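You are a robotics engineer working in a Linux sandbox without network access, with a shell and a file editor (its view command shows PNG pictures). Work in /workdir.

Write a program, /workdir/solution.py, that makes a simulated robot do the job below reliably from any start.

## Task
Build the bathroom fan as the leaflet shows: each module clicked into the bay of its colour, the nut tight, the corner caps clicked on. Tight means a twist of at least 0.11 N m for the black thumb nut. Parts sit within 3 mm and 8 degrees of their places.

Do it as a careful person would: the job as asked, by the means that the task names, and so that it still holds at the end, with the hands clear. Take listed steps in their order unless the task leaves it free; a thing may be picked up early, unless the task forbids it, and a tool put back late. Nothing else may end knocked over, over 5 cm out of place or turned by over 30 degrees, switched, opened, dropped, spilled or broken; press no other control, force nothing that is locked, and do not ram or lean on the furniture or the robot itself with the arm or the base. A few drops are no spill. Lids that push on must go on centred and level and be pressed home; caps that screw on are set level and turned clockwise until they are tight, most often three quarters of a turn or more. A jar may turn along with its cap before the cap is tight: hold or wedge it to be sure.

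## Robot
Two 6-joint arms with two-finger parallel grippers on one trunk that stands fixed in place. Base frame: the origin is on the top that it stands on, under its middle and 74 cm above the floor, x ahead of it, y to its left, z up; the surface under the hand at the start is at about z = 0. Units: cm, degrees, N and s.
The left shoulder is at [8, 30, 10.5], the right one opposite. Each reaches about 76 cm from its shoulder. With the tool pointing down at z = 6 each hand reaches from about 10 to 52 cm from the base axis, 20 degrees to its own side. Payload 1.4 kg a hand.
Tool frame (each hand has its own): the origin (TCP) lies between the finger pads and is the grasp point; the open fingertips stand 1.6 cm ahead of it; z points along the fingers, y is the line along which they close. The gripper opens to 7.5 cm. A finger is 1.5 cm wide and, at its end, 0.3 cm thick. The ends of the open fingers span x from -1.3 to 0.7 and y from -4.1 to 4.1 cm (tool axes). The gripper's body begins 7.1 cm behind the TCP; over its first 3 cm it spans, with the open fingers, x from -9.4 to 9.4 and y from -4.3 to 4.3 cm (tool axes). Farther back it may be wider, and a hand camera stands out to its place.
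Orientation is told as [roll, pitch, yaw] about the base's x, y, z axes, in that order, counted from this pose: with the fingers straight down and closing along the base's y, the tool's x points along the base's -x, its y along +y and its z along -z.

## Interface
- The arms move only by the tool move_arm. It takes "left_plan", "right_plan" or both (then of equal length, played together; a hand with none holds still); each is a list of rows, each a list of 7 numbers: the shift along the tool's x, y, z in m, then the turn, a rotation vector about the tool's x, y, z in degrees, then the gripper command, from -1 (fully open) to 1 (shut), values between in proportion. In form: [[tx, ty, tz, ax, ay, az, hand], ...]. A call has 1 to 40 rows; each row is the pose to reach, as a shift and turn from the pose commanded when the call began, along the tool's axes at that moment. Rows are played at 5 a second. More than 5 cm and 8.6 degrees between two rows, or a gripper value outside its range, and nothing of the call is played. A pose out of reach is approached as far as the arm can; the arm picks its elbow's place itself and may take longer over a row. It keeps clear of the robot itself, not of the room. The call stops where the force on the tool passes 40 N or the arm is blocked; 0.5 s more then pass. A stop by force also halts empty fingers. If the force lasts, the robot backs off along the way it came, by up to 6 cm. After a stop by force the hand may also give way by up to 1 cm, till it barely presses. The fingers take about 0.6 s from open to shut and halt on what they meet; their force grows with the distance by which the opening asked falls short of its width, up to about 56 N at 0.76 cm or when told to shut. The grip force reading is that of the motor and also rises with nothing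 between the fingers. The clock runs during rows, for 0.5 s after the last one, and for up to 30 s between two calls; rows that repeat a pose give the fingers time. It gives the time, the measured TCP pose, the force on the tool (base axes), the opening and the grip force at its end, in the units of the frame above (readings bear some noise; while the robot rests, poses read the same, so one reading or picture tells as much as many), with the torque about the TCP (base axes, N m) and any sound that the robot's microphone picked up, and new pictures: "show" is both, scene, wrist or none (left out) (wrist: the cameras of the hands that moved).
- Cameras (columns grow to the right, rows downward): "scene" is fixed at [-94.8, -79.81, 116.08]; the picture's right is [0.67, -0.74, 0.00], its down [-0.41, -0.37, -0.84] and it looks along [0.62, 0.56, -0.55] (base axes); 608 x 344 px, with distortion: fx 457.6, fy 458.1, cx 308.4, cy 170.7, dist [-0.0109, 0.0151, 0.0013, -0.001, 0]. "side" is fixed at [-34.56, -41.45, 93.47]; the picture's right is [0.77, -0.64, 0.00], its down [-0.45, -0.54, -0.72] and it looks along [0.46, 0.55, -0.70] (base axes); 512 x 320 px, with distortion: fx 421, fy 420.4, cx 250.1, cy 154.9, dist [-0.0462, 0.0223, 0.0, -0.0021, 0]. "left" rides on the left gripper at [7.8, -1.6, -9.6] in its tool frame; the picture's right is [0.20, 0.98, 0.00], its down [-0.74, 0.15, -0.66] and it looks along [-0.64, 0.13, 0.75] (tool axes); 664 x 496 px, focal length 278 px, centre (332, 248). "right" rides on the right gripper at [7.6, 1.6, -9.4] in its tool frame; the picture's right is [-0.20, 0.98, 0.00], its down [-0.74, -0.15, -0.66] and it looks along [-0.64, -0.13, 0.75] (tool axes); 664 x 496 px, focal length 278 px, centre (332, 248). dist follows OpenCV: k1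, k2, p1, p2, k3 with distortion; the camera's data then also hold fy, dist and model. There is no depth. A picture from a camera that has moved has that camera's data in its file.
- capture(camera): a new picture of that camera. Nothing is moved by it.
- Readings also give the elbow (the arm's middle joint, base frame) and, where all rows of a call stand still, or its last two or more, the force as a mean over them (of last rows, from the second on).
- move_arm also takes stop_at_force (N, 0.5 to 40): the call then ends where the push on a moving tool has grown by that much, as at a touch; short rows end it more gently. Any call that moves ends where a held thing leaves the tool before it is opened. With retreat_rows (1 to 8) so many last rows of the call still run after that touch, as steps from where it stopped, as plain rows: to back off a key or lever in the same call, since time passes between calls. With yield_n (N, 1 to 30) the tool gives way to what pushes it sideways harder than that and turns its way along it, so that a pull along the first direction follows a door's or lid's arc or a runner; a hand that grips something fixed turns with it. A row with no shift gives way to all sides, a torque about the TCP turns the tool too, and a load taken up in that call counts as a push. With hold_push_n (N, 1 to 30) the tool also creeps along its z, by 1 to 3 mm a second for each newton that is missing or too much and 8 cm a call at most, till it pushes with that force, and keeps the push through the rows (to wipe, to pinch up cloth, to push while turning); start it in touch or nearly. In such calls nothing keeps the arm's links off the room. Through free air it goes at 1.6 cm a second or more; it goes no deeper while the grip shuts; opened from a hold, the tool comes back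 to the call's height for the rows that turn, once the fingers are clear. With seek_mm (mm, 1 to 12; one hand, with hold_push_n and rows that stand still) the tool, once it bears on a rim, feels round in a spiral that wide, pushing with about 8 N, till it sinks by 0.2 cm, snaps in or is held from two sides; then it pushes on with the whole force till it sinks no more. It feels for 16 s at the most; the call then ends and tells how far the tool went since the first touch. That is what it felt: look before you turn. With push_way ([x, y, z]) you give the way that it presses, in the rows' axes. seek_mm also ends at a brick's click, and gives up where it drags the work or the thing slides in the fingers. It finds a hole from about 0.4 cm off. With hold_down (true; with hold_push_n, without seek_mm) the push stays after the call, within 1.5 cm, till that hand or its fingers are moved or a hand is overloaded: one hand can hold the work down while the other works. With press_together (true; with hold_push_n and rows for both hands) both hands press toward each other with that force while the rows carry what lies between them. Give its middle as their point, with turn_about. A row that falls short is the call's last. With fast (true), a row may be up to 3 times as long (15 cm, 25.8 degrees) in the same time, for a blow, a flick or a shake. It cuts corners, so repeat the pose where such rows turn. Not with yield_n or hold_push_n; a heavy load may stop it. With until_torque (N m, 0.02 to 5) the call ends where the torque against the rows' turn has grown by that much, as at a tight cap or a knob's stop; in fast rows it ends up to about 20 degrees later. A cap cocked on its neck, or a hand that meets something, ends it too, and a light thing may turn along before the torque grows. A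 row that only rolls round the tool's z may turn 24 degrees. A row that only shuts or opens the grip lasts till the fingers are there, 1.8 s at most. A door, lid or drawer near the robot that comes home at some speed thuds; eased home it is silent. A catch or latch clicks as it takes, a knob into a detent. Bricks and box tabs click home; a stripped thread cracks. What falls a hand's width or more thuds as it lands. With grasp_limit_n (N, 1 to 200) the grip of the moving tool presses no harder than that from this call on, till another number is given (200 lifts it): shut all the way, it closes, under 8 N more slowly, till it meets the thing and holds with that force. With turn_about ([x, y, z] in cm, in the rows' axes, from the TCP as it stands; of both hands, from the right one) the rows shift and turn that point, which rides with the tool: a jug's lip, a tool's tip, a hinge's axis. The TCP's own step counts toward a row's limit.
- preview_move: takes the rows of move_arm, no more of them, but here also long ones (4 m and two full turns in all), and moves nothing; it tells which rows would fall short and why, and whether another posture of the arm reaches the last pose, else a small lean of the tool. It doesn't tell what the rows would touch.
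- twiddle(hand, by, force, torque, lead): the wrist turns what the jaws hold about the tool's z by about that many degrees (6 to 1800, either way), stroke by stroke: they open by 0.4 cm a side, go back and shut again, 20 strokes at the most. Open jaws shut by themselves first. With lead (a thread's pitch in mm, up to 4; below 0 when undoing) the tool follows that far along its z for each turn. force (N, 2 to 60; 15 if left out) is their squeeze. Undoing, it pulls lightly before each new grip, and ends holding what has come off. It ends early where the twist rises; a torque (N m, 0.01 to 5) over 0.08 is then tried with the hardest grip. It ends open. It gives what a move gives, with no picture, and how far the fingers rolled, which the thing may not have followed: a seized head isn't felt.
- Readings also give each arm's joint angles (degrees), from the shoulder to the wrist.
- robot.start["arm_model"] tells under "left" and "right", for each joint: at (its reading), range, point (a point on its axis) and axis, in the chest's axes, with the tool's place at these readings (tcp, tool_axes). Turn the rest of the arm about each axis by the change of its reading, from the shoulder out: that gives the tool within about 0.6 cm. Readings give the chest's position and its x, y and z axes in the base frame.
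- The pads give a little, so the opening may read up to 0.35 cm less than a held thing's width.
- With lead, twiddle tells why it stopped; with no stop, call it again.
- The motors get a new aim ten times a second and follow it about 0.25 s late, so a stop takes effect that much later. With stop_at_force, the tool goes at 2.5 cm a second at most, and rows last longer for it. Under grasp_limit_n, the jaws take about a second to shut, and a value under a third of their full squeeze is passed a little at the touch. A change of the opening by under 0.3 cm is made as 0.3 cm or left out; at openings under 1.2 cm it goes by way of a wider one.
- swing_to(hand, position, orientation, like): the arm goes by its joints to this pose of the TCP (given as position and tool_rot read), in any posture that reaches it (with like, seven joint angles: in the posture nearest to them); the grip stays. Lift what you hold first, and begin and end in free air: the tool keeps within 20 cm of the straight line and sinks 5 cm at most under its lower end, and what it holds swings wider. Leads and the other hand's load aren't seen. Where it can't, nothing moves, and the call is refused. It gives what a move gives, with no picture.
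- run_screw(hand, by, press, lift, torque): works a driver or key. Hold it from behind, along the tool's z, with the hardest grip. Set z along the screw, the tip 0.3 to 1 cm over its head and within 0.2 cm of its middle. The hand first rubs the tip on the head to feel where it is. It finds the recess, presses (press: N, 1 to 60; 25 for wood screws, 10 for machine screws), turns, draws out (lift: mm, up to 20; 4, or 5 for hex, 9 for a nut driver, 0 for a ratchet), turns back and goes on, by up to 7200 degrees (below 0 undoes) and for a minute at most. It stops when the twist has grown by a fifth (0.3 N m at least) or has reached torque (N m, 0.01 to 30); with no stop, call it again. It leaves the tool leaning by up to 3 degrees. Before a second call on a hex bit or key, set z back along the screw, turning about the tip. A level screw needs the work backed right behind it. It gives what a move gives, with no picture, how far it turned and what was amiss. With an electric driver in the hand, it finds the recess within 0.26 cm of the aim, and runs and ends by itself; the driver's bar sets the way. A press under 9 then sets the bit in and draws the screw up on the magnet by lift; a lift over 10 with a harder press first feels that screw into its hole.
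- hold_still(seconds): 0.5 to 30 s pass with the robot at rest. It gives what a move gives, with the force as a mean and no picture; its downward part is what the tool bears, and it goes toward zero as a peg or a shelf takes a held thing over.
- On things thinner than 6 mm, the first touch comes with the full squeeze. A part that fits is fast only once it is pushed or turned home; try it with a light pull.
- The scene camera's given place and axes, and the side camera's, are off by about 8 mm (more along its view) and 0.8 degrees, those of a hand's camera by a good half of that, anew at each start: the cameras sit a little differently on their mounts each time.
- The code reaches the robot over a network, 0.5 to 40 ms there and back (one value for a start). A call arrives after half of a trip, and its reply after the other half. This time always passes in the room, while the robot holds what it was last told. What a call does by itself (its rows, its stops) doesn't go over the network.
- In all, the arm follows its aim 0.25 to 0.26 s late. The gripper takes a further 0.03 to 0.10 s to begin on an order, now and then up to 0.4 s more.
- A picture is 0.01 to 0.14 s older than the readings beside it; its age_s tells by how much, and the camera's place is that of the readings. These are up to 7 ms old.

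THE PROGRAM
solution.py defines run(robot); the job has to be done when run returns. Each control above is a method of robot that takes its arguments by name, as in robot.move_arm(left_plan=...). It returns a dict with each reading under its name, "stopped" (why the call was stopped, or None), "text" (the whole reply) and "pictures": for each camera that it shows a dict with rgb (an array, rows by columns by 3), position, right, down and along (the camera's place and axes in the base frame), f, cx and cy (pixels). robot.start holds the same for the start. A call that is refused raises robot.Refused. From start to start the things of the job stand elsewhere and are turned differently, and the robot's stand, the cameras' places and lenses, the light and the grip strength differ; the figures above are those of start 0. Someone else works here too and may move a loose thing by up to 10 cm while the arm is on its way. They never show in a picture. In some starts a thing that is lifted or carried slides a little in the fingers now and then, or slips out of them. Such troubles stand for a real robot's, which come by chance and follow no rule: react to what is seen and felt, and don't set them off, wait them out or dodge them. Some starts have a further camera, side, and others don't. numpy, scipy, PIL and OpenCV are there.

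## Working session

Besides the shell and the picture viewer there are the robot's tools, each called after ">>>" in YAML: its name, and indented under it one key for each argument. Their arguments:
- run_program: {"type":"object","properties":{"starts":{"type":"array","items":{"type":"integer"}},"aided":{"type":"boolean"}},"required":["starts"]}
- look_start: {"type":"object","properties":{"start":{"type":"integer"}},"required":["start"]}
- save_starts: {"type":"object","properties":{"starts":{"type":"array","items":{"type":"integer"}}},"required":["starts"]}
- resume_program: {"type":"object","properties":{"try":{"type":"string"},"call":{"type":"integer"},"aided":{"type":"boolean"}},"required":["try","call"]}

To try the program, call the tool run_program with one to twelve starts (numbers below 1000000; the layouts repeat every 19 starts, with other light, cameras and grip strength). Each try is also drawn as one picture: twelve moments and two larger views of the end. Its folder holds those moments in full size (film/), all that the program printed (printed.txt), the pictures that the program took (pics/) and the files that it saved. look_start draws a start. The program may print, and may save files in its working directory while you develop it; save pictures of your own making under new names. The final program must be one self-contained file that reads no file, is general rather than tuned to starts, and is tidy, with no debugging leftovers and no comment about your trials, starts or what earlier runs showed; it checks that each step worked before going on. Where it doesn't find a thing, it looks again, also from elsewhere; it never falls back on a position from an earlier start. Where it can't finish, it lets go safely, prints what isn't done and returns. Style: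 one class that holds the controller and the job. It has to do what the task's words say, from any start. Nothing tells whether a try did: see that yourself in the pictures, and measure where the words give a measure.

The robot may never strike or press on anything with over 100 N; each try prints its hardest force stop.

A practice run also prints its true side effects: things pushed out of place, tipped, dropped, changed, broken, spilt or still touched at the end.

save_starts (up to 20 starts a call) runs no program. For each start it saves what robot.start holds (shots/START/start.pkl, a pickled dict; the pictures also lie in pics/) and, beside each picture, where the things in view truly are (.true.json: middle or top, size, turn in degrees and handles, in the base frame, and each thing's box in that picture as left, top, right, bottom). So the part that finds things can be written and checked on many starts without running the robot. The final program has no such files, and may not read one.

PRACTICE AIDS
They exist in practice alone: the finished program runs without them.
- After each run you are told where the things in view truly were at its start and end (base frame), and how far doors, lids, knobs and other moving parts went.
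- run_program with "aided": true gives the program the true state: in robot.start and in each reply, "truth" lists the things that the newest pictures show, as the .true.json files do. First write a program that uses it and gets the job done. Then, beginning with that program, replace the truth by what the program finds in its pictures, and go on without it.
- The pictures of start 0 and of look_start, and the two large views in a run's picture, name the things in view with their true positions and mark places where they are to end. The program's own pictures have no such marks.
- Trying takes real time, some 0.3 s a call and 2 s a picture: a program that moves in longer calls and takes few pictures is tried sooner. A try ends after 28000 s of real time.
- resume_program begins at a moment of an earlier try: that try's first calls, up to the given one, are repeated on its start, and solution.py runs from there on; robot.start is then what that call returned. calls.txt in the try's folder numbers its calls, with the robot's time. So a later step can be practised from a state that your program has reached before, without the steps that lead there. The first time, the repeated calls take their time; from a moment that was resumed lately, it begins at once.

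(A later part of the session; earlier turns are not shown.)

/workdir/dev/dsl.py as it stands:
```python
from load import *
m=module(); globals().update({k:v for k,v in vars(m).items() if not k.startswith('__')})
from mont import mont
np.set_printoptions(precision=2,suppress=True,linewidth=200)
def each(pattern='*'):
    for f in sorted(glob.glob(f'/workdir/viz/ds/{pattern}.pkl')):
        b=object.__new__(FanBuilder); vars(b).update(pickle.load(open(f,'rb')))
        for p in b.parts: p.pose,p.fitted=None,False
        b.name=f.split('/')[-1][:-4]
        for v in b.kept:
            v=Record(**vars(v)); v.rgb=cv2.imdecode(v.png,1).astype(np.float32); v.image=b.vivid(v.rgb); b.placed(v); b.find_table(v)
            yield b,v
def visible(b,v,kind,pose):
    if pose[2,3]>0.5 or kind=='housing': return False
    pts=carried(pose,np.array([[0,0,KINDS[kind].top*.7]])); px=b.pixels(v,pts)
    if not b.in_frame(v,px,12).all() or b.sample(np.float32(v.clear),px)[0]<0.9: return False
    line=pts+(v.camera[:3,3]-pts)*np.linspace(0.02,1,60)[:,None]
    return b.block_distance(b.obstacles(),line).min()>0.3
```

```bash
cd /workdir; cat src/f_job.py src/g_run.py
```

```text
    # ------------------------------------------------------------------ choosing grasps

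    @staticmethod
    def grasps(kind):
        """The tool's poses in a part's own frame from which it can be gripped, their tilts and its widths."""
        shape = KINDS[kind]
        yaw, tilt = grid(np.arange(0, 360, 15 if shape.radius else 90), np.arange(-30, 41, 5))
        height = shape.nip + 0.55 * np.cos(np.radians(tilt)) + 0.65 * np.abs(np.sin(np.radians(tilt)))
        poses = shift(z=height) @ turn("z", yaw) @ turn("y", -tilt) @ FINGERS_DOWN @ shift(z=-1.0)
        return poses, tilt, 2 * shape.radius + 2 * np.abs(poses[:, :2, 1]) @ shape.half

    def awkwardness(self, arm, poses, width, heights, part):
        """What it costs to work at these poses and so far above them; infinite where it can't be done."""
        postures = self.posture_for(arm, poses)
        leeway = np.min([self.leeway(arm, self.posture_for(arm, shift(z=z) @ poses)) for z in (0, *heights)], 0)
        cost = np.full(len(poses), np.inf)
        for opening in np.unique(width):
            ok = (leeway > 2.5) & (width == opening)
            if ok.any():
                room = self.clearance(arm, postures[ok], opening, [part])
                own = np.minimum(room.own, self.elbow_room(arm, self.posture_for(arm, shift(z=max(heights)) @ poses[ok]), opening))
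                cost[ok] = (np.maximum(9 - leeway[ok], 0) * 0.6 + np.abs(postures[ok, 5]) / 90
                            + np.maximum(0.5 - room.fingers, 0) * 12 + np.maximum(1.5 - room.body, 0) * 5
                            + np.maximum(1.3 - own, 0) * 10 + np.clip(2 - room.wary, 0, 12) * 0.7
                            + np.maximum(np.array([[0.4], [0.7]]) - [room.body, own], 0).sum(0) * 20
                            + np.where(np.min([room.fingers, room.body, own], 0) < -0.2, np.inf, 0))
        return cost

    def holds(self, arm, part):
        """The ways in which an arm can pick a part up, the best first."""
        grasps, tilts, widths = self.grasps(part.kind)
        poses = part.pose @ grasps
        costs = self.awkwardness(arm, poses, widths + 1.4, [1.5], part) + np.abs(tilts) / 6 + 0.5 * (widths - widths.min())
        sight_lines = part.pose[:3, 3] + ((poses @ arm.mount)[:, None, :3, 3] - part.pose[:3, 3]) * np.linspace(0.1, 0.9, 9)[:, None]
        costs += 3 * (self.block_distance(self.obstacles([part]), sight_lines).min(1) < 0)
        for pose in part.tried:
            costs += 3 * ((poses[:, :3, :3] * pose[:3, :3]).sum((1, 2)) > 2.9)
        return [Record(arm=arm, grasp=grasps[k], width=widths[k], opening=widths[k] + 1.6, goal=None, step=None, cost=costs[k])
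                for k in np.argsort(costs) if np.isfinite(costs[k])]

    def carries(self, holds, part):
        """The ways in which these holds of one arm let it put a part in, the best first."""
        shape, ways = KINDS[part.kind], []
        grasps, widths = np.array([hold.grasp for hold in holds]), np.array([hold.width for hold in holds])
        for seat in self.housing.pose @ part.seat @ turn("z", np.arange(shape.folds) * 360 / shape.folds) if holds else []:
            costs = self.awkwardness(holds[0].arm, seat @ grasps, widths + 0.8, [shape.entry - shape.seat + 0.6], part)
            ways += [Record(**dict(vars(hold), goal=seat, cost=hold.cost + cost)) for hold, cost in zip(holds, costs) if np.isfinite(cost)]
        return sorted(ways, key=lambda way: way.cost)

    @staticmethod
    def on_tip(poses):
        """The tool turned as in these poses, with the lowest corner of the shut fingers at the origin."""
        turned = shift(*np.moveaxis(-poses[..., :3, 3], -1, 0)) @ poses
        return turned @ shift(np.clip(8 * poses[..., 2, 0], -0.5, 0.5), 0, -1.55)

    def way_out(self, part):
        """The shift along the table that takes a cramped part to where it is gripped best; None if there is none."""
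        steps = arc([0, 0, 0], 1.0, 24)[:, None, :3] * np.arange(0, 10.1, 0.5)[:, None]
        outline = carried(part.pose, block_corners(BLOCKS[part.kind][0]))[::2] + [0, 0, 0.1]
        room = self.block_distance(self.obstacles([part]), steps[..., None, :] + outline).min(2)
        free = np.cumprod((room > min(0.8, room[0, 0] - 0.1)) & (self.on_chart(self.margins[0], steps + part.pose[:3, 3]) > -3), 1) > 0
        best, place = Record(cost=np.inf, step=None), part.pose
        for step in steps[:, 8::4][free[:, 8::4]]:
            part.pose = shift(*step) @ place
            cost = min((way.cost for way in self.holds(self.fitters(part)[0], part)), default=np.inf) + np.linalg.norm(step) / 4
            best = min(best, Record(cost=cost, step=step), key=lambda option: option.cost)
        part.pose = place
        return best.step

    def drags(self, part):
        """The ways in which the shut fingers, pressed on a low part's top, can draw it out of a cramped place."""
        step, ways = self.way_out(part) if KINDS[part.kind].top < 3 else None, []
        if step is None:
            return ways
        yaw, tilt, lean = grid(np.arange(0, 360, 10), np.arange(-40, 51, 5), span(30, 5))
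        poses = (shift(*part.pose[:3, 3] - 0.3 * step / np.linalg.norm(step) + [0, 0, KINDS[part.kind].top])
                 @ self.on_tip(turn("z", yaw) @ turn("x", lean) @ turn("y", -tilt) @ FINGERS_DOWN))
        for arm in self.arms:
            costs = np.hypot(tilt, lean) / 12
            for share in (0, 0.25, 0.5, 1):
                ok = np.isfinite(costs)
                costs[ok] += self.awkwardness(arm, shift(*share * step) @ poses[ok], np.zeros(ok.sum()), [1.5], part) / (1 + 3 * share)
            ways += [Record(arm=arm, grasp=np.linalg.solve(part.pose, poses[k]), opening=0, step=step, cost=costs[k])
                     for k in np.argsort(costs)[:20] if np.isfinite(costs[k])]
        return ways

    def fitters(self, part):
        """The arms that reach a part's seat, the handier one first."""
        seat = (self.housing.pose @ part.seat)[:3, 3]
        return [arm for k, arm in enumerate(self.arms_near(seat)) if k == 0 or np.linalg.norm(seat[:2] - arm.base[:2, 3]) < 54]

    def ways(self, part):
        """The ways to put a part in, to put it aside to a better place or to drag it there, the best first."""
        def in_order(ways):
            return sorted(ways, key=lambda way: way.cost + 3 * (way.arm is not self.worker))

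        ways = []
        for arm in self.arms:
            holds = self.holds(arm, part)
            if any(arm is fitter for fitter in self.fitters(part)):
                ways += self.carries(holds, part)[:8]
            ways += [Record(**dict(vars(hold), cost=hold.cost + 10 + 10 * part.moves)) for hold in holds[:5]]
        yield from in_order(way for way in ways if way.cost < 22)
        yield from in_order(self.drags(part))
        yield from in_order(way for way in ways if way.cost >= 22)

    def above(self, arm, pose, height):
        """The pose raised by so much, and tilted forward if the arm can't get there otherwise."""
        raised = shift(z=height) @ pose
        sideways = turn("z", self.bearing(arm, pose[:3, 3]))[:3, 1]
        for tilt in range(0, 60, 2):
            result = twisted(raised, np.r_[0, 0, 0, -tilt * sideways])
            if self.leeway(arm, self.posture_for(arm, result)) > 2.5:
                return result
        raise self.Setback("a pose is out of reach")

    # ------------------------------------------------------------------ picking up

    def sight_load(self, view, doubt):
        """Fits the held part's shape; "doubt" tells along and about the tool's axes how far it may have moved."""
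        axes = np.kron(np.eye(2), view.tool[:3, :3]) * doubt
        return self.match(view, view.load.part, view.tool @ view.load.pose, axes @ axes.T) or Record(quality=0, count=0)

    def read_lettering(self, view):
        """Edge samples on the held part's lettering, which tell it from any background."""
        shape, pose = KINDS[view.load.part.kind], view.tool @ view.load.pose
        points = np.stack(grid(*[span(max(half - 0.2, 0), 0.06) for half in shape.half], [shape.top]), 1)
        points = points[self.unhidden(view.camera[:3, 3], carried(pose, points), self.screens(view, view.load.part), 0.2)]
        if len(points) < 2:
            return view.load.lettering
        shade = self.sample(view.image, self.pixels(view, carried(pose, points + 0.04 * np.r_[np.eye(2, 3), -np.eye(2, 3)][:, None]))).sum(2)
        angle = np.arctan2(shade[0] - shade[2], shade[3] - shade[1])
        edges = np.c_[points, np.cos(angle), np.sin(angle), 0 * angle, 1 + 0 * angle]
        offsets, contrast = self.edge_offsets(view, *self.projected(view, edges, pose), edges[:, 6], 1.5)
        edges = edges[(np.abs(offsets) < 0.3) & (contrast > max(0.5 * contrast.max(), 25))]
        return edges[::1 + len(edges) // 50]

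    def follow_part(self, arm, reply, part, slack):
        """Measures the part anew in a reply's picture, and tells whether it is seen there."""
        fit = self.sight_part(self.view_of(arm, reply), part, slack)
        if fit:
            self.place_part(part, fit)
        return fit is not None

    def approach(self, part, way):
        """Brings the hand over a part and measures the part from there; gives False if the arm can't get there."""
        arm, place, pose = way.arm, part.pose, part.pose @ way.grasp
        self.engage(arm)
        if abs(arm.width - way.opening) > 0.3:
            self.set_opening(arm, way.opening)
        hover = self.above(arm, pose, self.headroom(part))
        reply = self.travel(arm, self.posture_for(arm, hover), then=[self.posture_for(arm, pose)], look=True)
        if reply is None:
            return False
        if not any(self.follow_part(arm, reply, part, slack + self.vagueness(arm)) for slack in (0.4, 1.2)):
            self.lose(part, part.pose)
            part.tried.append(pose)
            raise self.Setback(f"the {part.kind} part isn't where it was")
        if np.linalg.norm((part.pose - place)[:2, 3]) > 1.5:
            raise self.Setback(f"the {part.kind} part has moved")
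        part.tried.append(pose)
        self.glide(arm, self.above(arm, part.pose @ way.grasp, 2.5))
        return True

    def pick(self, part, way):
        """Picks up the part that the hand hovers over."""
        arm = way.arm
        self.glide(arm, shift(z=1.2) @ part.pose @ way.grasp)
        for _ in range(3):
            self.follow_part(arm, self.glide(arm, part.pose @ way.grasp, rocks=8, look=True), part, 0.3)
            miss = np.linalg.solve(part.pose @ way.grasp, self.tool(arm))[:3, 3]
            if (np.abs(miss) < [0.15, 0.25, 0.15]).all():
                break
        held = np.linalg.solve(self.tool(arm), part.pose)
        held[:3, 3] -= [0, (held @ [0, 0, KINDS[part.kind].nip + 0.5, 1])[1], 0]
        self.grip(arm, Record(part=part, pose=held, width=way.width - 0.1, lettering=np.zeros((0, 7))))
        view = self.watch_load(arm, self.glide(arm, self.above(arm, self.tool(arm), 3.0), look=True),
                               [0.06, 0.08, 0.06, 0.7, 0.7, 2.5])
        arm.load.lettering = self.read_lettering(view)

    def grip(self, arm, load):
        """Shuts the fingers on a part, and opens them again if they meet anything else."""
        self.set_opening(arm, 0)
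        if abs(arm.width - load.width) > 0.3:
            self.set_opening(arm, max(arm.width, load.width) + 1.4)
            self.lose(load.part, load.part.pose)
            raise self.Setback(f"the fingers didn't get hold of the {load.part.kind} part")
        arm.load, load.part.pose = load, None

    def watch_load(self, arm, reply, doubt=(0.03, 0.01, 0.03, 0.1, 0.3, 0.4)):
        """Makes sure that the part is in the fingers, follows it if it has slid there, and gives the view."""
        load, view = arm.load, self.view_of(arm, reply)
        if abs(arm.width - load.width) > 0.35:
            raise self.Setback(f"the {load.part.kind} part isn't held as it should be")
        pitch = 3.0 if load.part.kind in ("motor", "grille") or len(load.lettering) else 0.8
        spin = 6.0 if KINDS[load.part.kind].radius else 1.0
        near, far = self.sight_load(view, doubt), self.sight_load(view, [0.25, 0.06, 0.3, 0.8, pitch, spin])
        fit = far if far.quality > 0.7 and far.count > 1.45 * near.count else near
        if fit.quality > 0.55:
            load.pose = np.linalg.solve(view.tool, fit.pose)
        return view

    def carry(self, arm, goal, height):
        """Brings the held part to so far above a pose; gives False if the arm can't get there."""
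        at_goal = goal @ np.linalg.inv(arm.load.pose)
        reply = self.travel(arm, self.posture_for(arm, self.above(arm, at_goal, height)), look=True)
        if reply is not None:
            self.watch_load(arm, reply)
        return reply is not None

    def release(self, arm):
        """Opens the fingers while they still bear lightly on the held part, and lifts the hand off it."""
        load, part = arm.load, arm.load.part
        self.push(arm, self.tool(arm), 2, rocks=0)
        part.pose, arm.load = self.housing.pose @ part.seat if part.fitted else self.tool(arm) @ load.pose, None
        self.set_opening(arm, load.width + 1.0)
        self.glide(arm, self.above(arm, self.tool(arm), self.headroom(part)))

    def free_spots(self, part, arms):
        """Places on the table with room for a part, those that these arms reach best first."""
        points = np.dstack([CHART, 0 * self.table])[::3, ::3].reshape(-1, 3)
        size = np.hypot(*np.vstack([block_corners(block) for block in BLOCKS[part.kind]])[:, :2].T).max()
        room = np.minimum(self.on_chart(self.margins[0], points), self.block_distance(self.obstacles([part]), points)) - size
        cost = np.maximum(6 - room, 0) * 2 + sum((np.linalg.norm(points - arm.base[:3, 3], axis=1) - 29) ** 2 / 20 for arm in arms)
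        return [shift(*points[k]) for k in np.argsort(cost) if room[k] > 1.5]

    def put_aside(self, arm):
        """Sets the held part down on a free spot from which it is easily fetched."""
        load = arm.load
        spots = self.free_spots(load.part, [arm, self.fitters(load.part)[0]])[:80:2]
        poses = (np.reshape(spots, (-1, 1, 4, 4)) @ turn("z", np.arange(0, 360, 20))).reshape(-1, 4, 4)
        costs = self.awkwardness(arm, poses @ np.linalg.inv(load.pose), np.full(len(poses), load.width + 1), [2.5], load.part)
        for k in np.argsort(costs + np.arange(len(poses)) / 100)[:30:3]:
            if np.isfinite(costs[k]) and self.carry(arm, poses[k], 2.5):
                self.glide(arm, shift(z=0.4) @ poses[k] @ np.linalg.inv(load.pose))
                self.bear(arm, poses[k], -0.1, 4)
                self.release(arm)
                load.part.moves += 1
                return
        raise self.Stuck(f"there is no room to set the {load.part.kind} part down")

    def drag(self, part, way):
        """Draws the part that the hand hovers over along the table."""
        arm = way.arm
        self.follow_part(arm, self.glide(arm, shift(z=1.2) @ part.pose @ way.grasp, rocks=8, look=True), part, 0.3)
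        touch = part.pose @ way.grasp
        self.glide(arm, shift(z=0.4) @ touch, rocks=6)
        self.push(arm, touch, 4)
        touch[2, 3] = self.tool(arm)[2, 3]
        for share in np.linspace(0, 1, 7)[1:]:
            self.push(arm, shift(*share * way.step) @ touch, 4, rocks=0)
        self.glide(arm, self.above(arm, self.tool(arm), 4.0))
        self.lose(part, shift(*way.step) @ part.pose)

    def fetch(self, part):
        """Picks a part up so that it can be put in, and gives the way; None if something else had to be done first."""
        for way in self.ways(part):
            if not way.arm.known:
                return self.learn_arm(way.arm)
            if self.approach(part, way):
                if way.step is not None:
                    return self.drag(part, way)
                self.pick(part, way)
                return self.put_aside(way.arm) if way.goal is None else way
        raise self.Stuck(f"no arm can get the {part.kind} part to its place")

    @staticmethod
    def headroom(part):
        """How far the fingers have to rise from a part to be clear of it."""
        return max(4.0, max(block[-1] for block in BLOCKS[part.kind]) - KINDS[part.kind].nip + 0.6)

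    # ------------------------------------------------------------------ putting in

    def push(self, arm, pose, force, rocks=6, circle=0.0, swivel=0.0, stride=0.35):
        """Bears straight down with about that force on what stops the tool at that pose.

        Meanwhile the tool rocks for so many rows, goes round in widening circles and swivels.
        """
        posture = self.posture_for(arm, pose)
        if self.leeway(arm, posture) < -3:
            raise self.Setback("a pose is out of reach")
        point = (pose @ arm.load.pose)[:3, 3] if arm.load else pose[:3, 3] + 1.5 * pose[:3, 2]
        jacobian = self.jacobian(arm, posture, point)
        forces = force + min(force, FRICTION) * (STIFFNESS > 20)
        goal = posture + arm.trim - np.degrees(np.degrees(jacobian[2]) / 100 * forces / STIFFNESS)
        quiver, inverse = 0.6 * self.quiver(arm, posture, point), np.linalg.pinv(jacobian, rcond=1e-4)
        rows = [row + quiver * (-1) ** k * bool(rocks) for k, row in enumerate(self.in_rows(arm, [arm.command, goal], stride))]
        for k in range(rocks):
            radius, angle = circle * min(1, 0.3 + 1.2 * k / rocks), 2 * np.pi * k / 11
            twist = [radius * np.cos(angle), radius * np.sin(angle), 0, 0, 0, swivel * np.sin(k)]
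            rows.append(goal + (quiver * (-1) ** k + inverse @ twist) * min(1, (rocks - k) / 6))
        return self.play(arm, self.within_limits(arm, np.array(rows + [goal])))

    def bear(self, arm, goal, height, force, **motion):
        """Pushes the held part down on what stops it so high over its goal, and tells how high it is then."""
        if self.push(arm, goal @ shift(z=height) @ np.linalg.inv(arm.load.pose), force, **motion)["halted"]:
            raise self.Setback("the hand was stopped")
        return np.linalg.solve(goal, self.tool(arm) @ arm.load.pose)[2, 3]

    def aim(self, view, seat):
        """A seat's pose as this view shows it, judged by the housing or by the grille on it."""
        mark = next((part for part in self.parts if part.kind == "grille" and part.fitted), self.housing)
        doubt = self.doubt_about(view, self.housing, mark.pose) + np.diag([0.1, 0.1, 0.03, 0.2, 0.2, 0.6]) ** 2
        fit = self.match(view, mark, mark.pose, doubt)
        return (fit.pose if fit and fit.quality > 0.5 else mark.pose) @ np.linalg.solve(mark.seat, seat)

    def line_up(self, arm, seat, height):
        """Holds the part so high over its seat, and gives the seat's pose as it is seen from there."""
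        target = self.housing.pose @ seat
        for attempt in range(5):
            lift = height + (1.0 if attempt == 0 else 0)
            reply = self.glide(arm, target @ shift(z=lift) @ np.linalg.inv(arm.load.pose), rocks=10, look=True)
            target = self.aim(self.watch_load(arm, reply), seat)
            miss = np.linalg.solve(target, self.tool(arm) @ arm.load.pose)
            if attempt and np.hypot(*miss[:2, 3]) < 0.09:
                break
        return target

    def feel_rim(self, arm, target, rim):
        """Touches the rim beside an opening, and so learns what a picture can't tell: how far off the part hangs."""
        load, beside = arm.load, target @ shift(0.5, 0.5)
        self.glide(arm, beside @ shift(z=rim + 0.5) @ np.linalg.inv(load.pose), rocks=6)
        error = rim - 0.05 - self.bear(arm, beside, rim - 0.35, 2)
        ray = load.pose[:3, 3] - arm.mount[:3, 3]
        load.pose = shift(*ray * np.clip(error, -0.5, 0.5) / (ray @ load.pose[:3, 2])) @ load.pose
        self.glide(arm, shift(z=0.8) @ self.tool(arm))

    def work_in(self, arm, target, swivel):
        """Lowers the held part on its opening and stirs it till it sinks in; tells how high it is left."""
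        shape = KINDS[arm.load.part.kind]
        rim = shape.entry - shape.seat
        sunk = rim - min(0.55, 0.6 * rim)
        height = self.bear(arm, target, rim - 0.35, 2)
        for circle in (0.25, 0.5):
            if height > sunk:
                height = self.bear(arm, target, rim - 0.2, 3.5, rocks=34, circle=circle, swivel=swivel * (0.5 + 2 * circle))
        last = rim - 0.3
        while last > height > 0.1:
            last, height = height - 0.1, self.bear(arm, target, max(height - 0.7, 0), 3.5, rocks=8, swivel=swivel / 3)
        return height

    def press_top(self, arm, part, target, grasp):
        """Presses on the middle of a part with the lowest edge of the shut fingers till it clicks."""
        self.set_opening(arm, 0)
        on_top = shift(*target[:3, 3] + [0, 0, KINDS[part.kind].top + 0.1]) @ self.on_tip(grasp)
        self.glide(arm, shift(z=1.5) @ on_top)
        self.glide(arm, shift(z=0.4) @ on_top, rocks=10)
        for force in (4, 12, 19, 26, 33):
            if not self.clicked:
                self.push(arm, on_top, force)
        self.glide(arm, self.above(arm, on_top, 3.0))

    def put_in(self, arm, part):
        """Takes the held part to its seat, works it in, presses it home and lets go of it."""
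        shape = KINDS[part.kind]
        rim = shape.entry - shape.seat
        if not self.carry(arm, self.housing.pose @ part.seat, rim + 3):
            raise self.Setback("no clear way leads to the housing")
        if rim < 0.8:
            self.feel_rim(arm, self.housing.pose @ part.seat, rim)
        for attempt in range(3):
            target = self.line_up(arm, part.seat, rim + 0.35)
            if self.work_in(arm, target, shape.swivel * (1 + attempt / 2)) < 0.6 * rim or self.clicked:
                if shape.clicks or self.bear(arm, target, 0, 8) < min(0.4, 0.4 * rim):
                    break
        else:
            raise self.Setback(f"the {part.kind} part doesn't go in")
        grasp = self.tool(arm)
        for force in (9, 14, 19, 24):
            if shape.clicks and not self.clicked:
                self.push(arm, target @ np.linalg.inv(arm.load.pose), force, rocks=8)
        part.fitted = True
        self.release(arm)
        for _ in range(3):
            if shape.clicks and not self.clicked:
                self.press_top(arm, part, target, grasp)

    # ------------------------------------------------------------------ the nut

    def stroke(self, arm, nut):
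        """The longest run of the tool's poses, clockwise, in which the arm can grip the nut and turn it."""
        poses, tilts, widths = self.grasps("nut")
        costs = self.awkwardness(arm, nut.pose @ shift(z=-0.3) @ poses, widths + 1.0, [0.6], nut)
        runs = []
        for tilt in np.unique(tilts):
            ring, fine = np.tile(poses[tilts == tilt], (2, 1, 1))[::-1], np.tile(costs[tilts == tilt] < 5, 2)[::-1]
            for first in range(len(ring) // 2):
                count = int(np.cumprod(fine[first:first + 14]).sum())
                runs.append((count - abs(tilt) / 4, ring[first:first + count]))
        return max(runs, key=lambda run: run[0] * (len(run[1]) > 2))[1]

    def tighten(self, arm, nut):
        """Turns the nut down stroke by stroke, reading the twist every 10 degrees, till that has grown by enough."""
        stroke, twists = self.stroke(arm, nut), self.twists
        if len(stroke) < 3:
            raise self.Stuck("the hand has no room to turn the nut")
        width, needed = 2 * KINDS["nut"].radius, (KINDS["nut"].seat - NUT_HOME) / NUT_PITCH * 36
        if not self.travel(arm, self.posture_for(arm, self.above(arm, nut.pose @ stroke[0], 2.5))):
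            raise self.Setback("no clear way leads to the nut")
        while len(twists) < 1.6 * needed:
            reply = self.glide(arm, nut.pose @ stroke[0], rocks=8, look=True)
            place = self.aim(self.view_of(arm, reply), nut.seat)
            self.glide(arm, place @ stroke[0], rocks=6)
            self.set_opening(arm, 0)
            if abs(arm.width - width + 0.1) > 0.35:
                raise self.Stuck("the nut is no longer on the shaft")
            for angle in np.arange(10, 15 * len(stroke) - 14, 10):
                nut.seat[2, 3] = max(nut.seat[2, 3] - NUT_PITCH / 36, NUT_HOME)
                reply = self.push(arm, place @ turn("z", -angle) @ stroke[0], 3, rocks=0, stride=2.0)
                twists.append(reply[arm.name + "_ft_torque"][2])
                tight = len(twists) > 10 and np.mean(twists[-2:]) > np.median(twists) + NUT_TORQUE
                if tight:
                    break
            self.push(arm, self.tool(arm), 0, rocks=0)
            self.set_opening(arm, width + 1.0)
            nut.pose = self.housing.pose @ nut.seat
            if tight:
                self.glide(arm, self.above(arm, self.tool(arm), 4.0))
                if len(twists) < 0.8 * needed:
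                    raise self.Setback("the nut binds before it is down")
                return
            back = [place @ turn("z", -step) @ stroke[0] for step in np.arange(angle, 0, -10)]
            self.play(arm, self.in_rows(arm, [arm.command, *self.posture_for(arm, np.array(back))]))
        raise self.Stuck("the nut doesn't get tight")

    # ------------------------------------------------------------------ the job

    def recover(self, arm):
        """Brings a hand up into free air, and puts aside what it still holds."""
        load = arm.load
        if load and (self.clicked or load.part.fitted):
            load.part.fitted = True
            self.release(arm)
        elif load and arm.width < load.width - 0.6:
            self.lose(load.part, self.tool(arm))
            arm.load = None
        elif not load and arm.grip == 1 and arm.width > 0.5:
            self.set_opening(arm, arm.width + 1.0)
        if self.clearance(arm, arm.posture[None], arm.width, load=arm.load).all[0] < 2:
            self.glide(arm, self.above(arm, self.tool(arm), 4.0))
        if arm.load:
            load.width = arm.width
            self.put_aside(arm)
            self.lose(load.part, load.part.pose)

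    def persist(self, step, *arguments):
        """Repeats a step till it tells that it has worked, and recovers from each setback on the way."""
        for attempt in range(12):
            try:
                if attempt:
                    self.recover(self.worker)
                if step(*arguments):
                    return
            except (self.Setback, self.robot.Refused) as setback:
                print("Setback:", setback)
        raise self.Stuck("there were too many setbacks")

    def get_bearings(self):
        """Charts the table, finds the housing and the parts, and learns the errors of the arm at work."""
        pictures, views = self.robot.start["pictures"], []
        fixed = [name for name in ("scene", "side") if name in pictures]
        if not self.surveys:
            views = [self.fixed_view(pictures[name]) for name in fixed]
            for view in views + [self.view_of(arm, self.robot.start) for arm in self.arms]:
                self.chart(view)
            for arm in self.arms:
                self.realign(arm, self.robot.start)
        for arm in self.arms:
            self.tuck(arm)
        for name in fixed:
            views.append(self.fixed_view(self.robot.capture(camera=name)["pictures"][name]))
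            self.chart(views[-1])
        self.find_housing(views)
        self.learn_arm(self.worker)
        self.locate(self.parts, 40)
        return True

    def fit(self, part):
        """Finds a part, fetches it and makes it fast; gives False if something else had to be done first."""
        if not part.fitted:
            self.clicked = False
            self.insist_on(part)
            way = self.fetch(part)
            if way is None:
                return False
            part.seat = upright(np.linalg.solve(self.housing.pose, way.goal))
            self.put_in(way.arm, part)
        if part.kind == "nut":
            self.tighten(self.worker, part)
        if KINDS[part.kind].clicks and not self.clicked:
            raise self.Stuck(f"the {part.kind} part doesn't click")
        return True

    def set_down(self, arm):
        """Lowers what a hand holds on whatever lies under it, and lets go of it."""
        for _ in range(40 if arm.load else 0):
            height = self.tool(arm)[2, 3]
            self.push(arm, shift(z=-0.8) @ self.tool(arm), 0, rocks=0)
            if self.tool(arm)[2, 3] > height - 0.3:
                return self.release(arm)

    def build(self):
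        """Does the job as far as it can be done, leaves the hands empty and clear, and reports."""
        steps = list(self.parts)
        try:
            self.persist(self.get_bearings)
            while steps:
                self.persist(self.fit, steps[0])
                del steps[0]
        except self.Stuck as trouble:
            print("Stopped:", trouble)
        for step in (self.recover, self.set_down, self.tuck):
            try:
                step(self.worker)
            except (self.Stuck, self.Setback, self.robot.Refused) as trouble:
                print("While withdrawing:", trouble)
        print("Not done: " + ", ".join(part.kind for part in steps) if steps else "The fan is built.")

def run(robot):
    FanBuilder(robot).build()
```

```bash
cd /workdir; cat src/b_arm.py; ls -la /tmp/rows_*.pkl; cat dev/st3.py; ps aux | grep st3
```

```text
    # ------------------------------------------------------------------ the arms' geometry

    def describe_arm(self, name, number):
        start = self.robot.start
        model, chest = start["arm_model"][name], np.array(start["chest position"])
        side = 1 if name == "left" else -1
        signs = np.array([-side, 1, 1, 1, side, side])
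        limits = (np.delete(model["range"], 2, 0) - np.array([0, 0, 0, 0, 90, 0])[:, None]) * signs[:, None]
        arm = Record(name=name, side=side, limits=np.sort(limits, 1), grip=-1.0, load=None,
                     base=shift(*(chest + [*model["point"][0][:2], 0]).round(1)), trim=np.zeros(6),
                     unknowns=slice(3 + number * len(ARM_DOUBT), 3 + (number + 1) * len(ARM_DOUBT)),
                     fingers=[], table_tint=None, known=False)
        picture = start["pictures"][name]
        arm.mount = np.linalg.inv(self.read_pose(arm, start)) @ self.stated_camera(picture)
        self.take_readings(arm, start)
        arm.command = arm.home = arm.parked = arm.posture
        arm.lookouts = self.lookouts(arm)
        return arm

    @staticmethod
    def stated_camera(picture):
        pose = shift(*picture["position"])
        axes = np.transpose([picture["right"], picture["down"], picture["along"]])
        pose[:3, :3] = Rotation.from_matrix(axes).as_matrix()
        return pose

    @staticmethod
    def read_pose(arm, reply):
        roll, pitch, yaw = reply[arm.name + "_tool_rot"]
        return (shift(*reply[arm.name + "_position"]) @ turn("z", yaw) @ turn("y", pitch) @ turn("x", roll)
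                @ FINGERS_DOWN)

    def take_readings(self, arm, reply):
        arm.posture = self.joints_for(np.linalg.inv(arm.base) @ self.read_pose(arm, reply))
        arm.width = reply[arm.name + "_width"]
        for sound in re.findall("snap|click|pop", reply["text"].partition("heard:")[2]):
            self.clicked = sound != "pop"

    @staticmethod
    def chain(base, angles):
        """The frames of the six joints and of the tool."""
        a = np.moveaxis(angles, -1, 0)
        frames = [base @ turn("z", a[0])]
        for step in (shift(x=2.0) @ turn("y", a[1]), shift(z=UPPER_ARM) @ turn("y", a[2]),
                     shift(FOREARM[0], 0, FOREARM[1]) @ turn("y", a[3] - 180),
                     shift(z=-WRIST) @ turn("x", a[4]), turn("z", a[5]), FINGERS_DOWN @ shift(*TOOL)):
            frames.append(frames[-1] @ step)
        return frames

    @staticmethod
    def joints_for(pose):
        """The joint angles for tool poses told from the arm's base; NaN beyond its reach."""
        wrist = pose[..., :3, 3] - pose[..., :3, :3] @ TOOL
        bearing = np.degrees(np.arctan2(wrist[..., 1], wrist[..., 0]))
        rest = turn("z", -bearing) @ pose @ FINGERS_DOWN
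        pitch = np.arctan2(rest[..., 0, 2], rest[..., 2, 2])
        out = np.hypot(wrist[..., 0], wrist[..., 1]) - 2.0 + WRIST * np.sin(pitch)
        up = wrist[..., 2] + WRIST * np.cos(pitch)
        forearm = np.hypot(*FOREARM)
        cosine = (out ** 2 + up ** 2 - UPPER_ARM ** 2 - forearm ** 2) / (2 * UPPER_ARM * forearm)
        bend = np.arccos(np.where(np.abs(cosine) < 1, cosine, np.nan))
        shoulder = np.arctan2(out, up) - np.arctan2(forearm * np.sin(bend), UPPER_ARM + forearm * cosine)
        elbow = bend + np.arctan2(-FOREARM[0], FOREARM[1])
        others = [shoulder, elbow, pitch + np.pi - shoulder - elbow, np.arcsin(np.clip(-rest[..., 1, 2], -1, 1)),
                  np.arctan2(rest[..., 1, 0], rest[..., 1, 1])]
        return np.stack([bearing, *np.degrees(others)], -1)

    @staticmethod
    def levers(posture):
        """How far the weight hangs out from shoulder, elbow and wrist, counted from a middling posture."""
        shoulder, elbow, wrist = np.moveaxis(np.radians(np.cumsum(posture[..., 1:4], -1)), -1, 0)
        hand, forearm = np.sin(wrist), np.sin(elbow - 0.24) - 1
        return np.stack([np.sin(shoulder) + 0.7 * forearm + 0.2 * hand, forearm + 0.3 * hand, hand], -1)

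    def true_base(self, arm):
        return twisted(arm.base, np.r_[self.estimate[arm.unknowns][:5], 0])

    def joint_errors(self, arm, posture):
        known = self.estimate[arm.unknowns]
        errors = np.zeros_like(posture) + known[5:11]
        errors[..., 1:4] += known[11:14] * self.levers(posture)
        return errors

    def frames(self, arm, posture):
        """Where the joints and the tool truly are at these readings."""
        return self.chain(self.true_base(arm), posture + self.joint_errors(arm, posture))

    def tool(self, arm, posture=None):
        return self.frames(arm, arm.posture if posture is None else posture)[-1]

    def true_mount(self, arm):
        return twisted(arm.mount, self.estimate[arm.unknowns][14:])

    def posture_for(self, arm, pose):
        angles = self.joints_for(np.linalg.inv(self.true_base(arm)) @ pose)
        return angles - self.joint_errors(arm, angles - self.joint_errors(arm, angles))

    @staticmethod
    def leeway(arm, posture):
        """The least angle by which a joint stays off its end."""
        spare = np.minimum(posture - arm.limits[:, 0], arm.limits[:, 1] - posture).min(-1)
        return np.nan_to_num(spare, nan=-90.0)

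    def jacobian(self, arm, posture, point):
        frames = self.frames(arm, posture)[:6]
        axes = [frame[:3, k] for frame, k in zip(frames, (2, 1, 1, 1, 0, 2))]
        return hinge_twists(axes, np.array([frame[:3, 3] for frame in frames]), point)

    def bearing(self, arm, point):
        return np.degrees(np.arctan2(point[1] - arm.base[1, 3], point[0] - arm.base[0, 3]))

    def other(self, arm):
        return self.arms[self.arms[0] is arm]

    # ------------------------------------------------------------------ moving

    def play(self, arm, postures, look=False):
        """Sends the arm through the postures, one a row, and gives the last reply."""
        postures = np.vstack([self.in_rows(arm, leg, 4.8) for leg in zip([arm.command, *postures], postures)])
        while len(postures):
            rows = np.linalg.inv(self.chain(arm.base, arm.command)[-1]) @ self.chain(arm.base, postures[:40])[-1]
            spins = Rotation.from_matrix(rows[:, :3, :3]).as_rotvec(degrees=True)
            count = max(1, int(np.cumprod(np.linalg.norm(spins, axis=1) < 100).sum()))
            plan = np.c_[rows[:, :3, 3] / 100, spins, np.full(len(rows), arm.grip)][:count]
            last = count == len(postures)
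            reply = self.robot.move_arm(**{arm.name + "_plan": plan.tolist()},
                                        show="wrist" if look and last else "none")
            self.take_readings(arm, reply)
            arm.command, postures = postures[count - 1], postures[count:]
            if reply["stopped"] or "out of reach" in reply["text"]:
                self.realign(arm, reply)
                break
        reply["halted"] = bool(reply["stopped"]) or "out of reach" in reply["text"]
        return reply

    def realign(self, arm, reply):
        """Makes the commanded pose known again, as the pose that the arm is in."""
        arm.command = arm.posture
        if "commanded pose is now the measured" not in reply["text"]:
            try:
                self.take_readings(arm, self.robot.swing_to(
                    hand=arm.name, position=reply[arm.name + "_position"],
                    orientation=reply[arm.name + "_tool_rot"], like=reply[arm.name + "_joint angles"]))
            except self.robot.Refused:
                pass

    def in_rows(self, arm, path, stride=4.0):
        """The path through these postures cut into rows of at most that stride (one, or one for each leg)."""
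        path = np.array(path)
        poses = self.chain(arm.base, path)[-1]
        far = np.linalg.norm(np.diff(poses[:, :3, 3], axis=0), axis=1)
        spin = np.degrees(Rotation.from_matrix(poses[1:, :3, :3] @ np.swapaxes(poses[:-1, :3, :3], 1, 2)).magnitude())
        swing = np.abs(np.diff(path, axis=0)).max(1)
        time = np.r_[0, np.cumsum(np.max([far, spin * 0.58, swing * 0.45], 0) / stride + 1e-6)]
        marks = np.linspace(0, time[-1], int(np.ceil(time[-1])) + 1)[1:]
        return list(np.stack([np.interp(marks, time, joint) for joint in path.T], 1))

    def straight(self, arm, start, end):
        """Postures along the straight line between two postures' tool poses."""
        first = self.tool(arm, start)
        twist = twist_between(first, self.tool(arm, end))
        path = self.posture_for(arm, np.array([twisted(first, twist * k) for k in np.linspace(0, 1, 9)]))
        path = np.where(np.isnan(path), np.linspace(start, end, 9), path)
        return self.within_limits(arm, path)

    @staticmethod
    def within_limits(arm, postures):
        return np.clip(postures, arm.limits[:, 0] + 2.2, arm.limits[:, 1] - 2.2)

    def quiver(self, arm, posture, point):
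        """A small rocking about a point that stirs every joint, and so frees it of its friction."""
        jacobian = self.jacobian(arm, posture, point)
        options = np.array([(1, *signs) for signs in itertools.product((1, -1), repeat=5)]) * [.8, 1, 1, 1, 1, 1]
        best = options[np.argmin(np.linalg.norm(options @ jacobian[:3].T, axis=1))]
        return best - np.linalg.pinv(jacobian[:3]) @ jacobian[:3] @ best

    def glide(self, arm, pose, stride=1.5, rocks=0, look=False):
        """Takes the tool straight to a pose; with rocks, it dies down there so that friction leaves no error."""
        goal = self.posture_for(arm, pose)
        if self.leeway(arm, goal) < -3:
            raise self.Setback("a pose is out of reach")
        goal = self.within_limits(arm, goal + arm.trim)
        rows = self.in_rows(arm, [arm.command, *self.straight(arm, arm.command, goal)], stride)
        quiver = self.quiver(arm, goal, pose[:3, 3] + pose[:3, 2])
        rows += [goal + quiver * 1.4 * (1 - k / rocks) * (-1) ** k for k in range(rocks)] + [goal]
        reply = self.play(arm, self.within_limits(arm, np.array(rows)), look)
        if rocks and not reply["halted"]:
            lag = goal - arm.posture
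            if np.abs(lag).max() < 1.2:
                arm.trim += 0.5 * (lag - arm.trim)
        return reply

    def set_opening(self, arm, width):
        arm.grip = float(np.clip(1 - 2 * width / FULL_OPENING, -1, 1))
        return self.play(arm, [arm.command] * 2)

    # ------------------------------------------------------------------ keeping clear

    def obstacles(self, without=()):
        """Rows of (x, y, heading, half x, half y, radius, top) for all that is known to stand on the table."""
        rows = MAST + [(*self.true_base(arm)[:2, 3], 0, *size) for arm in self.arms for size in ((3.6, 10, 0, 0.3), (0, 0, 3.8, 5))]
        for thing in self.parts + [self.housing]:
            if thing.pose is not None and not any(thing is other for other in without):
                for x, y, *size, top in BLOCKS[thing.kind]:
                    centre = thing.pose @ [x, y, top, 1]
                    rows.append((*centre[:2], heading(thing.pose), *size, centre[2]))
        return np.array(rows)

    @staticmethod
    def block_distance(blocks, points):
        x, y, angle, half_x, half_y, radius, top = blocks.T.astype(np.float32)
        points = points.astype(np.float32)
        dx, dy = points[..., :1] - x, points[..., 1:2] - y
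        cos, sin = np.cos(np.radians(angle)), np.sin(np.radians(angle))
        u, v = np.abs(dx * cos + dy * sin) - half_x, np.abs(dy * cos - dx * sin) - half_y
        beside = np.hypot(np.maximum(u, 0), np.maximum(v, 0)) + np.minimum(np.maximum(u, v), 0) - radius
        above = points[..., 2:] - top
        outside = np.hypot(np.maximum(beside, 0), np.maximum(above, 0))
        return (outside + np.minimum(np.maximum(beside, above), 0)).min(-1)

    @staticmethod
    def balls_on(frames, balls):
        """Where balls are that ride on these frames."""
        return np.concatenate([carried(frames[int(ball[0])], ball[None, 1:4]) for ball in balls], -2)

    @staticmethod
    def ball_distance(centres, sizes, points):
        return (np.linalg.norm(points[..., None, :] - centres[..., None, :, :], axis=-1) - sizes).min(-1)

    @staticmethod
    def hand_balls(arm, width):
        """Balls that cover the fingers and then the rest of the hand; the camera's is the last."""
        finger = FINGER_BALLS + [0, width / 2, 0, 0]
        return np.vstack([finger, finger * [1, -1, 1, 1], HAND_BALLS, np.r_[arm.mount[:3, 3] - 1.1 * arm.mount[:3, 2], CAMERA_SIZE]])

    def elbow_room(self, arm, postures, width):
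        """For each posture, how far it is from where the robot would hold the arm back from itself."""
        partner, hand = self.other(arm), self.hand_balls(arm, width)
        frames, partner_frames = self.chain(arm.base, postures), self.chain(partner.base, partner.parked)
        centres = np.concatenate([carried(frames[-1], hand[:, :3]), self.balls_on(frames, LINK_BALLS[5:])], 1)
        sizes = np.r_[hand[:, 3] - np.r_[[0] * 2 * len(FINGER_BALLS), [0.4] * len(HAND_BALLS), 1.5], LINK_BALLS[5:, 4] - 0.2]
        standing = np.vstack(
            [FOOT_BALLS, np.c_[self.balls_on(partner_frames, ROOT_BALLS), ROOT_BALLS[:, 4]],
             np.c_[self.balls_on(partner_frames, LINK_BALLS[4:]), LINK_BALLS[4:, 4] + 2],
             np.c_[carried(partner_frames[-1], np.array([[-4.4, 0, -11], [-1, 0, -3.5], [7, 0, -10]])), [8.5, 8.5, 6.5]]]
            + [BASE_BALLS + np.r_[each.base[:3, 3], 0] for each in self.arms])
        room = self.ball_distance(standing[:, :3], standing[:, 3], centres) - sizes
        own = self.ball_distance(self.balls_on(frames, ROOT_BALLS), ROOT_BALLS[:, 4], centres) - sizes
        return np.minimum(room.min(1), np.delete(own, len(hand), 1).min(1))

    @staticmethod
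    def load_points(kind):
        """Points on the outside of a held part."""
        points = np.vstack([block_corners(block) for block in BLOCKS[kind]])
        if kind == "grille":
            return np.vstack([points, np.stack(grid(span(8, 1.2), span(8, 1.2), [0.0]), 1)])
        return points[::3] if len(points) > 8 else points

    def clearance(self, arm, postures, width, without=(), load=None):
        """For each posture, the room that the fingers have, the rest of the arm, and all of it with its load.

        "wary" is the room left if the unexplored parts of the table were sheer walls.
        """
        frames, on_tool = self.frames(arm, postures), self.hand_balls(arm, width)
        held = np.zeros((0, 3)) if load is None else carried(load.pose, self.load_points(load.part.kind))
        centres = np.concatenate([carried(frames[-1], np.vstack([held, on_tool[:, :3]])), self.balls_on(frames, LINK_BALLS)], 1)
        sizes = np.r_[np.zeros(len(held)), on_tool[:, 3], LINK_BALLS[:, 4]]
        sheer, sloped = self.unexplored_distance(centres)
        room = np.minimum(self.block_distance(self.obstacles(without), centres), sloped)
        if self.housing.pose is not None:
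            in_well = WELL - np.linalg.norm(centres[..., :2] - self.housing.pose[:2, 3], axis=-1)
            inside = (in_well > 0) & (centres[..., 2] < PLATE + 1)
            room[inside] = np.hypot(in_well, np.maximum(centres[..., 2] - PLATE, 0))[inside]
        body = len(held) + 2 * len(FINGER_BALLS)
        off_all, own = np.minimum(room, centres[..., 2]) - sizes, self.elbow_room(arm, postures, width)
        return Record(fingers=(room - sizes)[:, len(held):body].min(1), body=off_all[:, body:].min(1), own=own,
                      all=np.minimum(off_all.min(1), own + 0.3), wary=(sheer - sizes).min(1))

    def in_plane(self, arm, out, up, least_tilt):
        """Shoulder, elbow and wrist angles for a TCP so far out and up, the hand tilted forward as need be."""
        tilts = np.asarray(least_tilt)[..., None] + np.arange(0, 75, 3)
        postures = self.joints_for(shift(np.asarray(out)[..., None], 0, np.asarray(up)[..., None] - arm.base[2, 3])
                                   @ turn("y", -tilts) @ FINGERS_DOWN)
        postures[np.abs(postures[..., 0]) > 1] = np.nan
        first = np.argmax(self.leeway(arm, postures) > 5, -1)
        return np.take_along_axis(postures, first[..., None, None], -2)[..., 0, 1:4]

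    def raised(self, arm, posture, height, reach):
        """A posture like that one with the hand at least so high and at most so far out."""
        out, _, up = self.chain(shift(z=arm.base[2, 3]), posture * [0, 1, 1, 1, 0, 0])[-1][:3, 3]
        bends = self.in_plane(arm, min(out, reach), max(up, height), (180 - posture[1:4].sum()) / 2)
        result = np.r_[posture[0], bends, posture[4:]]
        return result if self.leeway(arm, result) > 0 else posture

    def route(self, arm, goal):
        """The clearest of the short ways to a posture, in fine steps, and the room at each step."""
        start, best = arm.command, None
        width = max(arm.width, FULL_OPENING * (1 - arm.grip) / 2)
        without = [arm.load.part] if arm.load else []
        ways = [[]]
        for reach, height in itertools.product((99, 36, 26, 19), (8, 12, 16, 21, 27, 34)):
            first, last = (self.raised(arm, end, height, reach) for end in (start, goal))
            if reach == 99:
                ways.append([first, last])
            else:
                ways.append([self.raised(arm, start, height, 99), first, last, self.raised(arm, goal, height, 99)])
        for vias in ways:
            corners = [start, *vias, goal]
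            path = np.vstack([np.linspace(a, b, 2 + int(np.abs(b - a).max() / 1.8))
                              for a, b in zip(corners, corners[1:])])
            room = self.clearance(arm, path, width, without, arm.load)
            gone = np.r_[0, np.cumsum(np.abs(np.diff(path, axis=0)).max(1))]
            cost = gone[-1]
            for have, weight in ((room.all, 500), (room.wary, 12)):
                wanted = np.minimum(2.0, np.minimum(have[0] + 0.12 * gone, have[-1] + 0.12 * (gone[-1] - gone)))
                cost += weight * np.max(wanted - have)
            safe = room.all.min() > min(0.5, room.all[0] - 0.25, room.all[-1] - 0.25)
            if safe and (best is None or cost < best.cost):
                best = Record(cost=cost, path=path, room=room.all)
                if cost < gone[-1] + 20:
                    break
        return best

    def allowed(self, arm, postures):
        """Whether the robot's own check lets the arm through these postures."""
        postures = np.array(postures)[np.unique(np.linspace(0, len(postures) - 1, 40).round().astype(int))]
        rows = np.linalg.inv(self.chain(arm.base, arm.command)[-1]) @ self.chain(arm.base, postures)[-1]
        spins = Rotation.from_matrix(rows[:, :3, :3]).as_rotvec(degrees=True)
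        for last, spin in zip(spins, spins[1:]):
            if np.linalg.norm(spin - last) > 200:
                spin *= 1 - 360 / np.linalg.norm(spin)
        plan = np.c_[rows[:, :3, 3] / 100, spins, np.full(len(rows), arm.grip)]
        try:
            return "fall short" not in self.robot.preview_move(**{arm.name + "_plan": plan.tolist()})["text"]
        except self.robot.Refused:
            return True

    def travel(self, arm, goal, then=(), look=False):
        """Goes to a posture if a clear way leads there and on through the postures "then"; else gives None."""
        way = self.route(arm, goal)
        if way is None:
            return None
        rows = self.in_rows(arm, way.path, np.clip(0.6 + 0.8 * way.room[1:], 1.4, 4.0)) + [goal]
        if not self.allowed(arm, rows + list(then)):
            return None
        reply = self.play(arm, rows, look)
        if reply["halted"]:
            raise self.Setback("the arm was stopped on its way")
        return reply

    def tuck(self, arm):
        """Draws an arm up and in, and as far to its own side as the table is known to be clear."""
        postures = np.array([np.r_[arm.home[0] + arm.side * aside, self.in_plane(arm, out, 31.0, 0.0), 0, 0]
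                             for aside, out in ((90, 20.0), (60, 23.0), (45, 20.0), (30, 19.0), (15, 19.0), (0, 23.0))])
        clear = self.clearance(arm, postures, FULL_OPENING).wary > 2
        for posture in np.vstack([postures[clear], postures[-1:]]):
            if np.abs(posture - arm.command).max() < 1 or self.travel(arm, posture):
                break
        arm.parked = arm.command

    def engage(self, arm):
        """Makes room for an arm's work."""
        self.tuck(self.other(arm))
        self.worker = arm
from dsl import *
import time
rows=[]; t0=time.time()
for b,v in each(*sys.argv[1:2]):
    def cr(pose,kind):
        c=b.pixels(v,pose[None,:3,3]+[0,0,1])[0]; h=(KINDS[kind].radius+max(KINDS[kind].half)+3+6*(kind=='grille')+2*(kind=='impeller'))*v.f/np.linalg.norm(pose[:3,3]-v.camera[:3,3]); k=50/h
        return cv2.warpAffine(v.rgb[...,::-1].astype(np.uint8),np.array([[-k,0,50+k*c[0]],[0,-k,50+k*c[1]]]),(100,100))
    hit=set()
    for l in b.spot_parts(v,KINDS):
        if b.block_distance(b.obstacles(),l.pose[None,:3,3])[0]<0.3: continue
        shape=KINDS[l.kind]
        fit=b.sight_part(v,l,0.9,np.arange(0,360/shape.folds,90 if l.kind=='motor' else 30))
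        pose=fit.pose if fit else l.pose
        d,k,i=min([(np.linalg.norm(pose[:2,3]-p[:2,3])-(7 if k=='grille' and l.kind!=k else 3 if k=='impeller' and l.kind!=k else 0)-(k==l.kind),k,i) for i,(k,p) in enumerate(v.things) if k!='housing' and p[2,3]<.5],default=(9,'',0))
        k=k if d<2 else '-'
        if k==l.kind: hit.add(i)
        rows.append(Record(run=b.name,n=v.n,kind=l.kind,true=k,score=l.score,dist=np.linalg.norm(l.pose[:3,3]-v.camera[:3,3]),q=fit.quality if fit else 0,share=fit.share if fit else 0,count=fit.count if fit else 0,im=cr(pose,l.kind)))
    for i,(k,p) in enumerate(v.things):
        if i not in hit and visible(b,v,k,p) and np.linalg.norm(p[:3,3]-v.camera[:3,3])<min(44,2.4*v.camera[2,3]):
            rows.append(Record(run=b.name,n=v.n,kind=k,true=k,score=0,dist=np.linalg.norm(p[:3,3]-v.camera[:3,3]),q=0,share=0,count=0,im=cr(p,k)))
pickle.dump(rows,open('/tmp/rows_%s.pkl'%sys.argv[2],'wb')); print(time.time()-t0)
agent     8045  0.0  0.0   4320  2644 ?        S    10:06   0:00 grep st3ls: cannot access '/tmp/rows_*.pkl': No such file or directory
```

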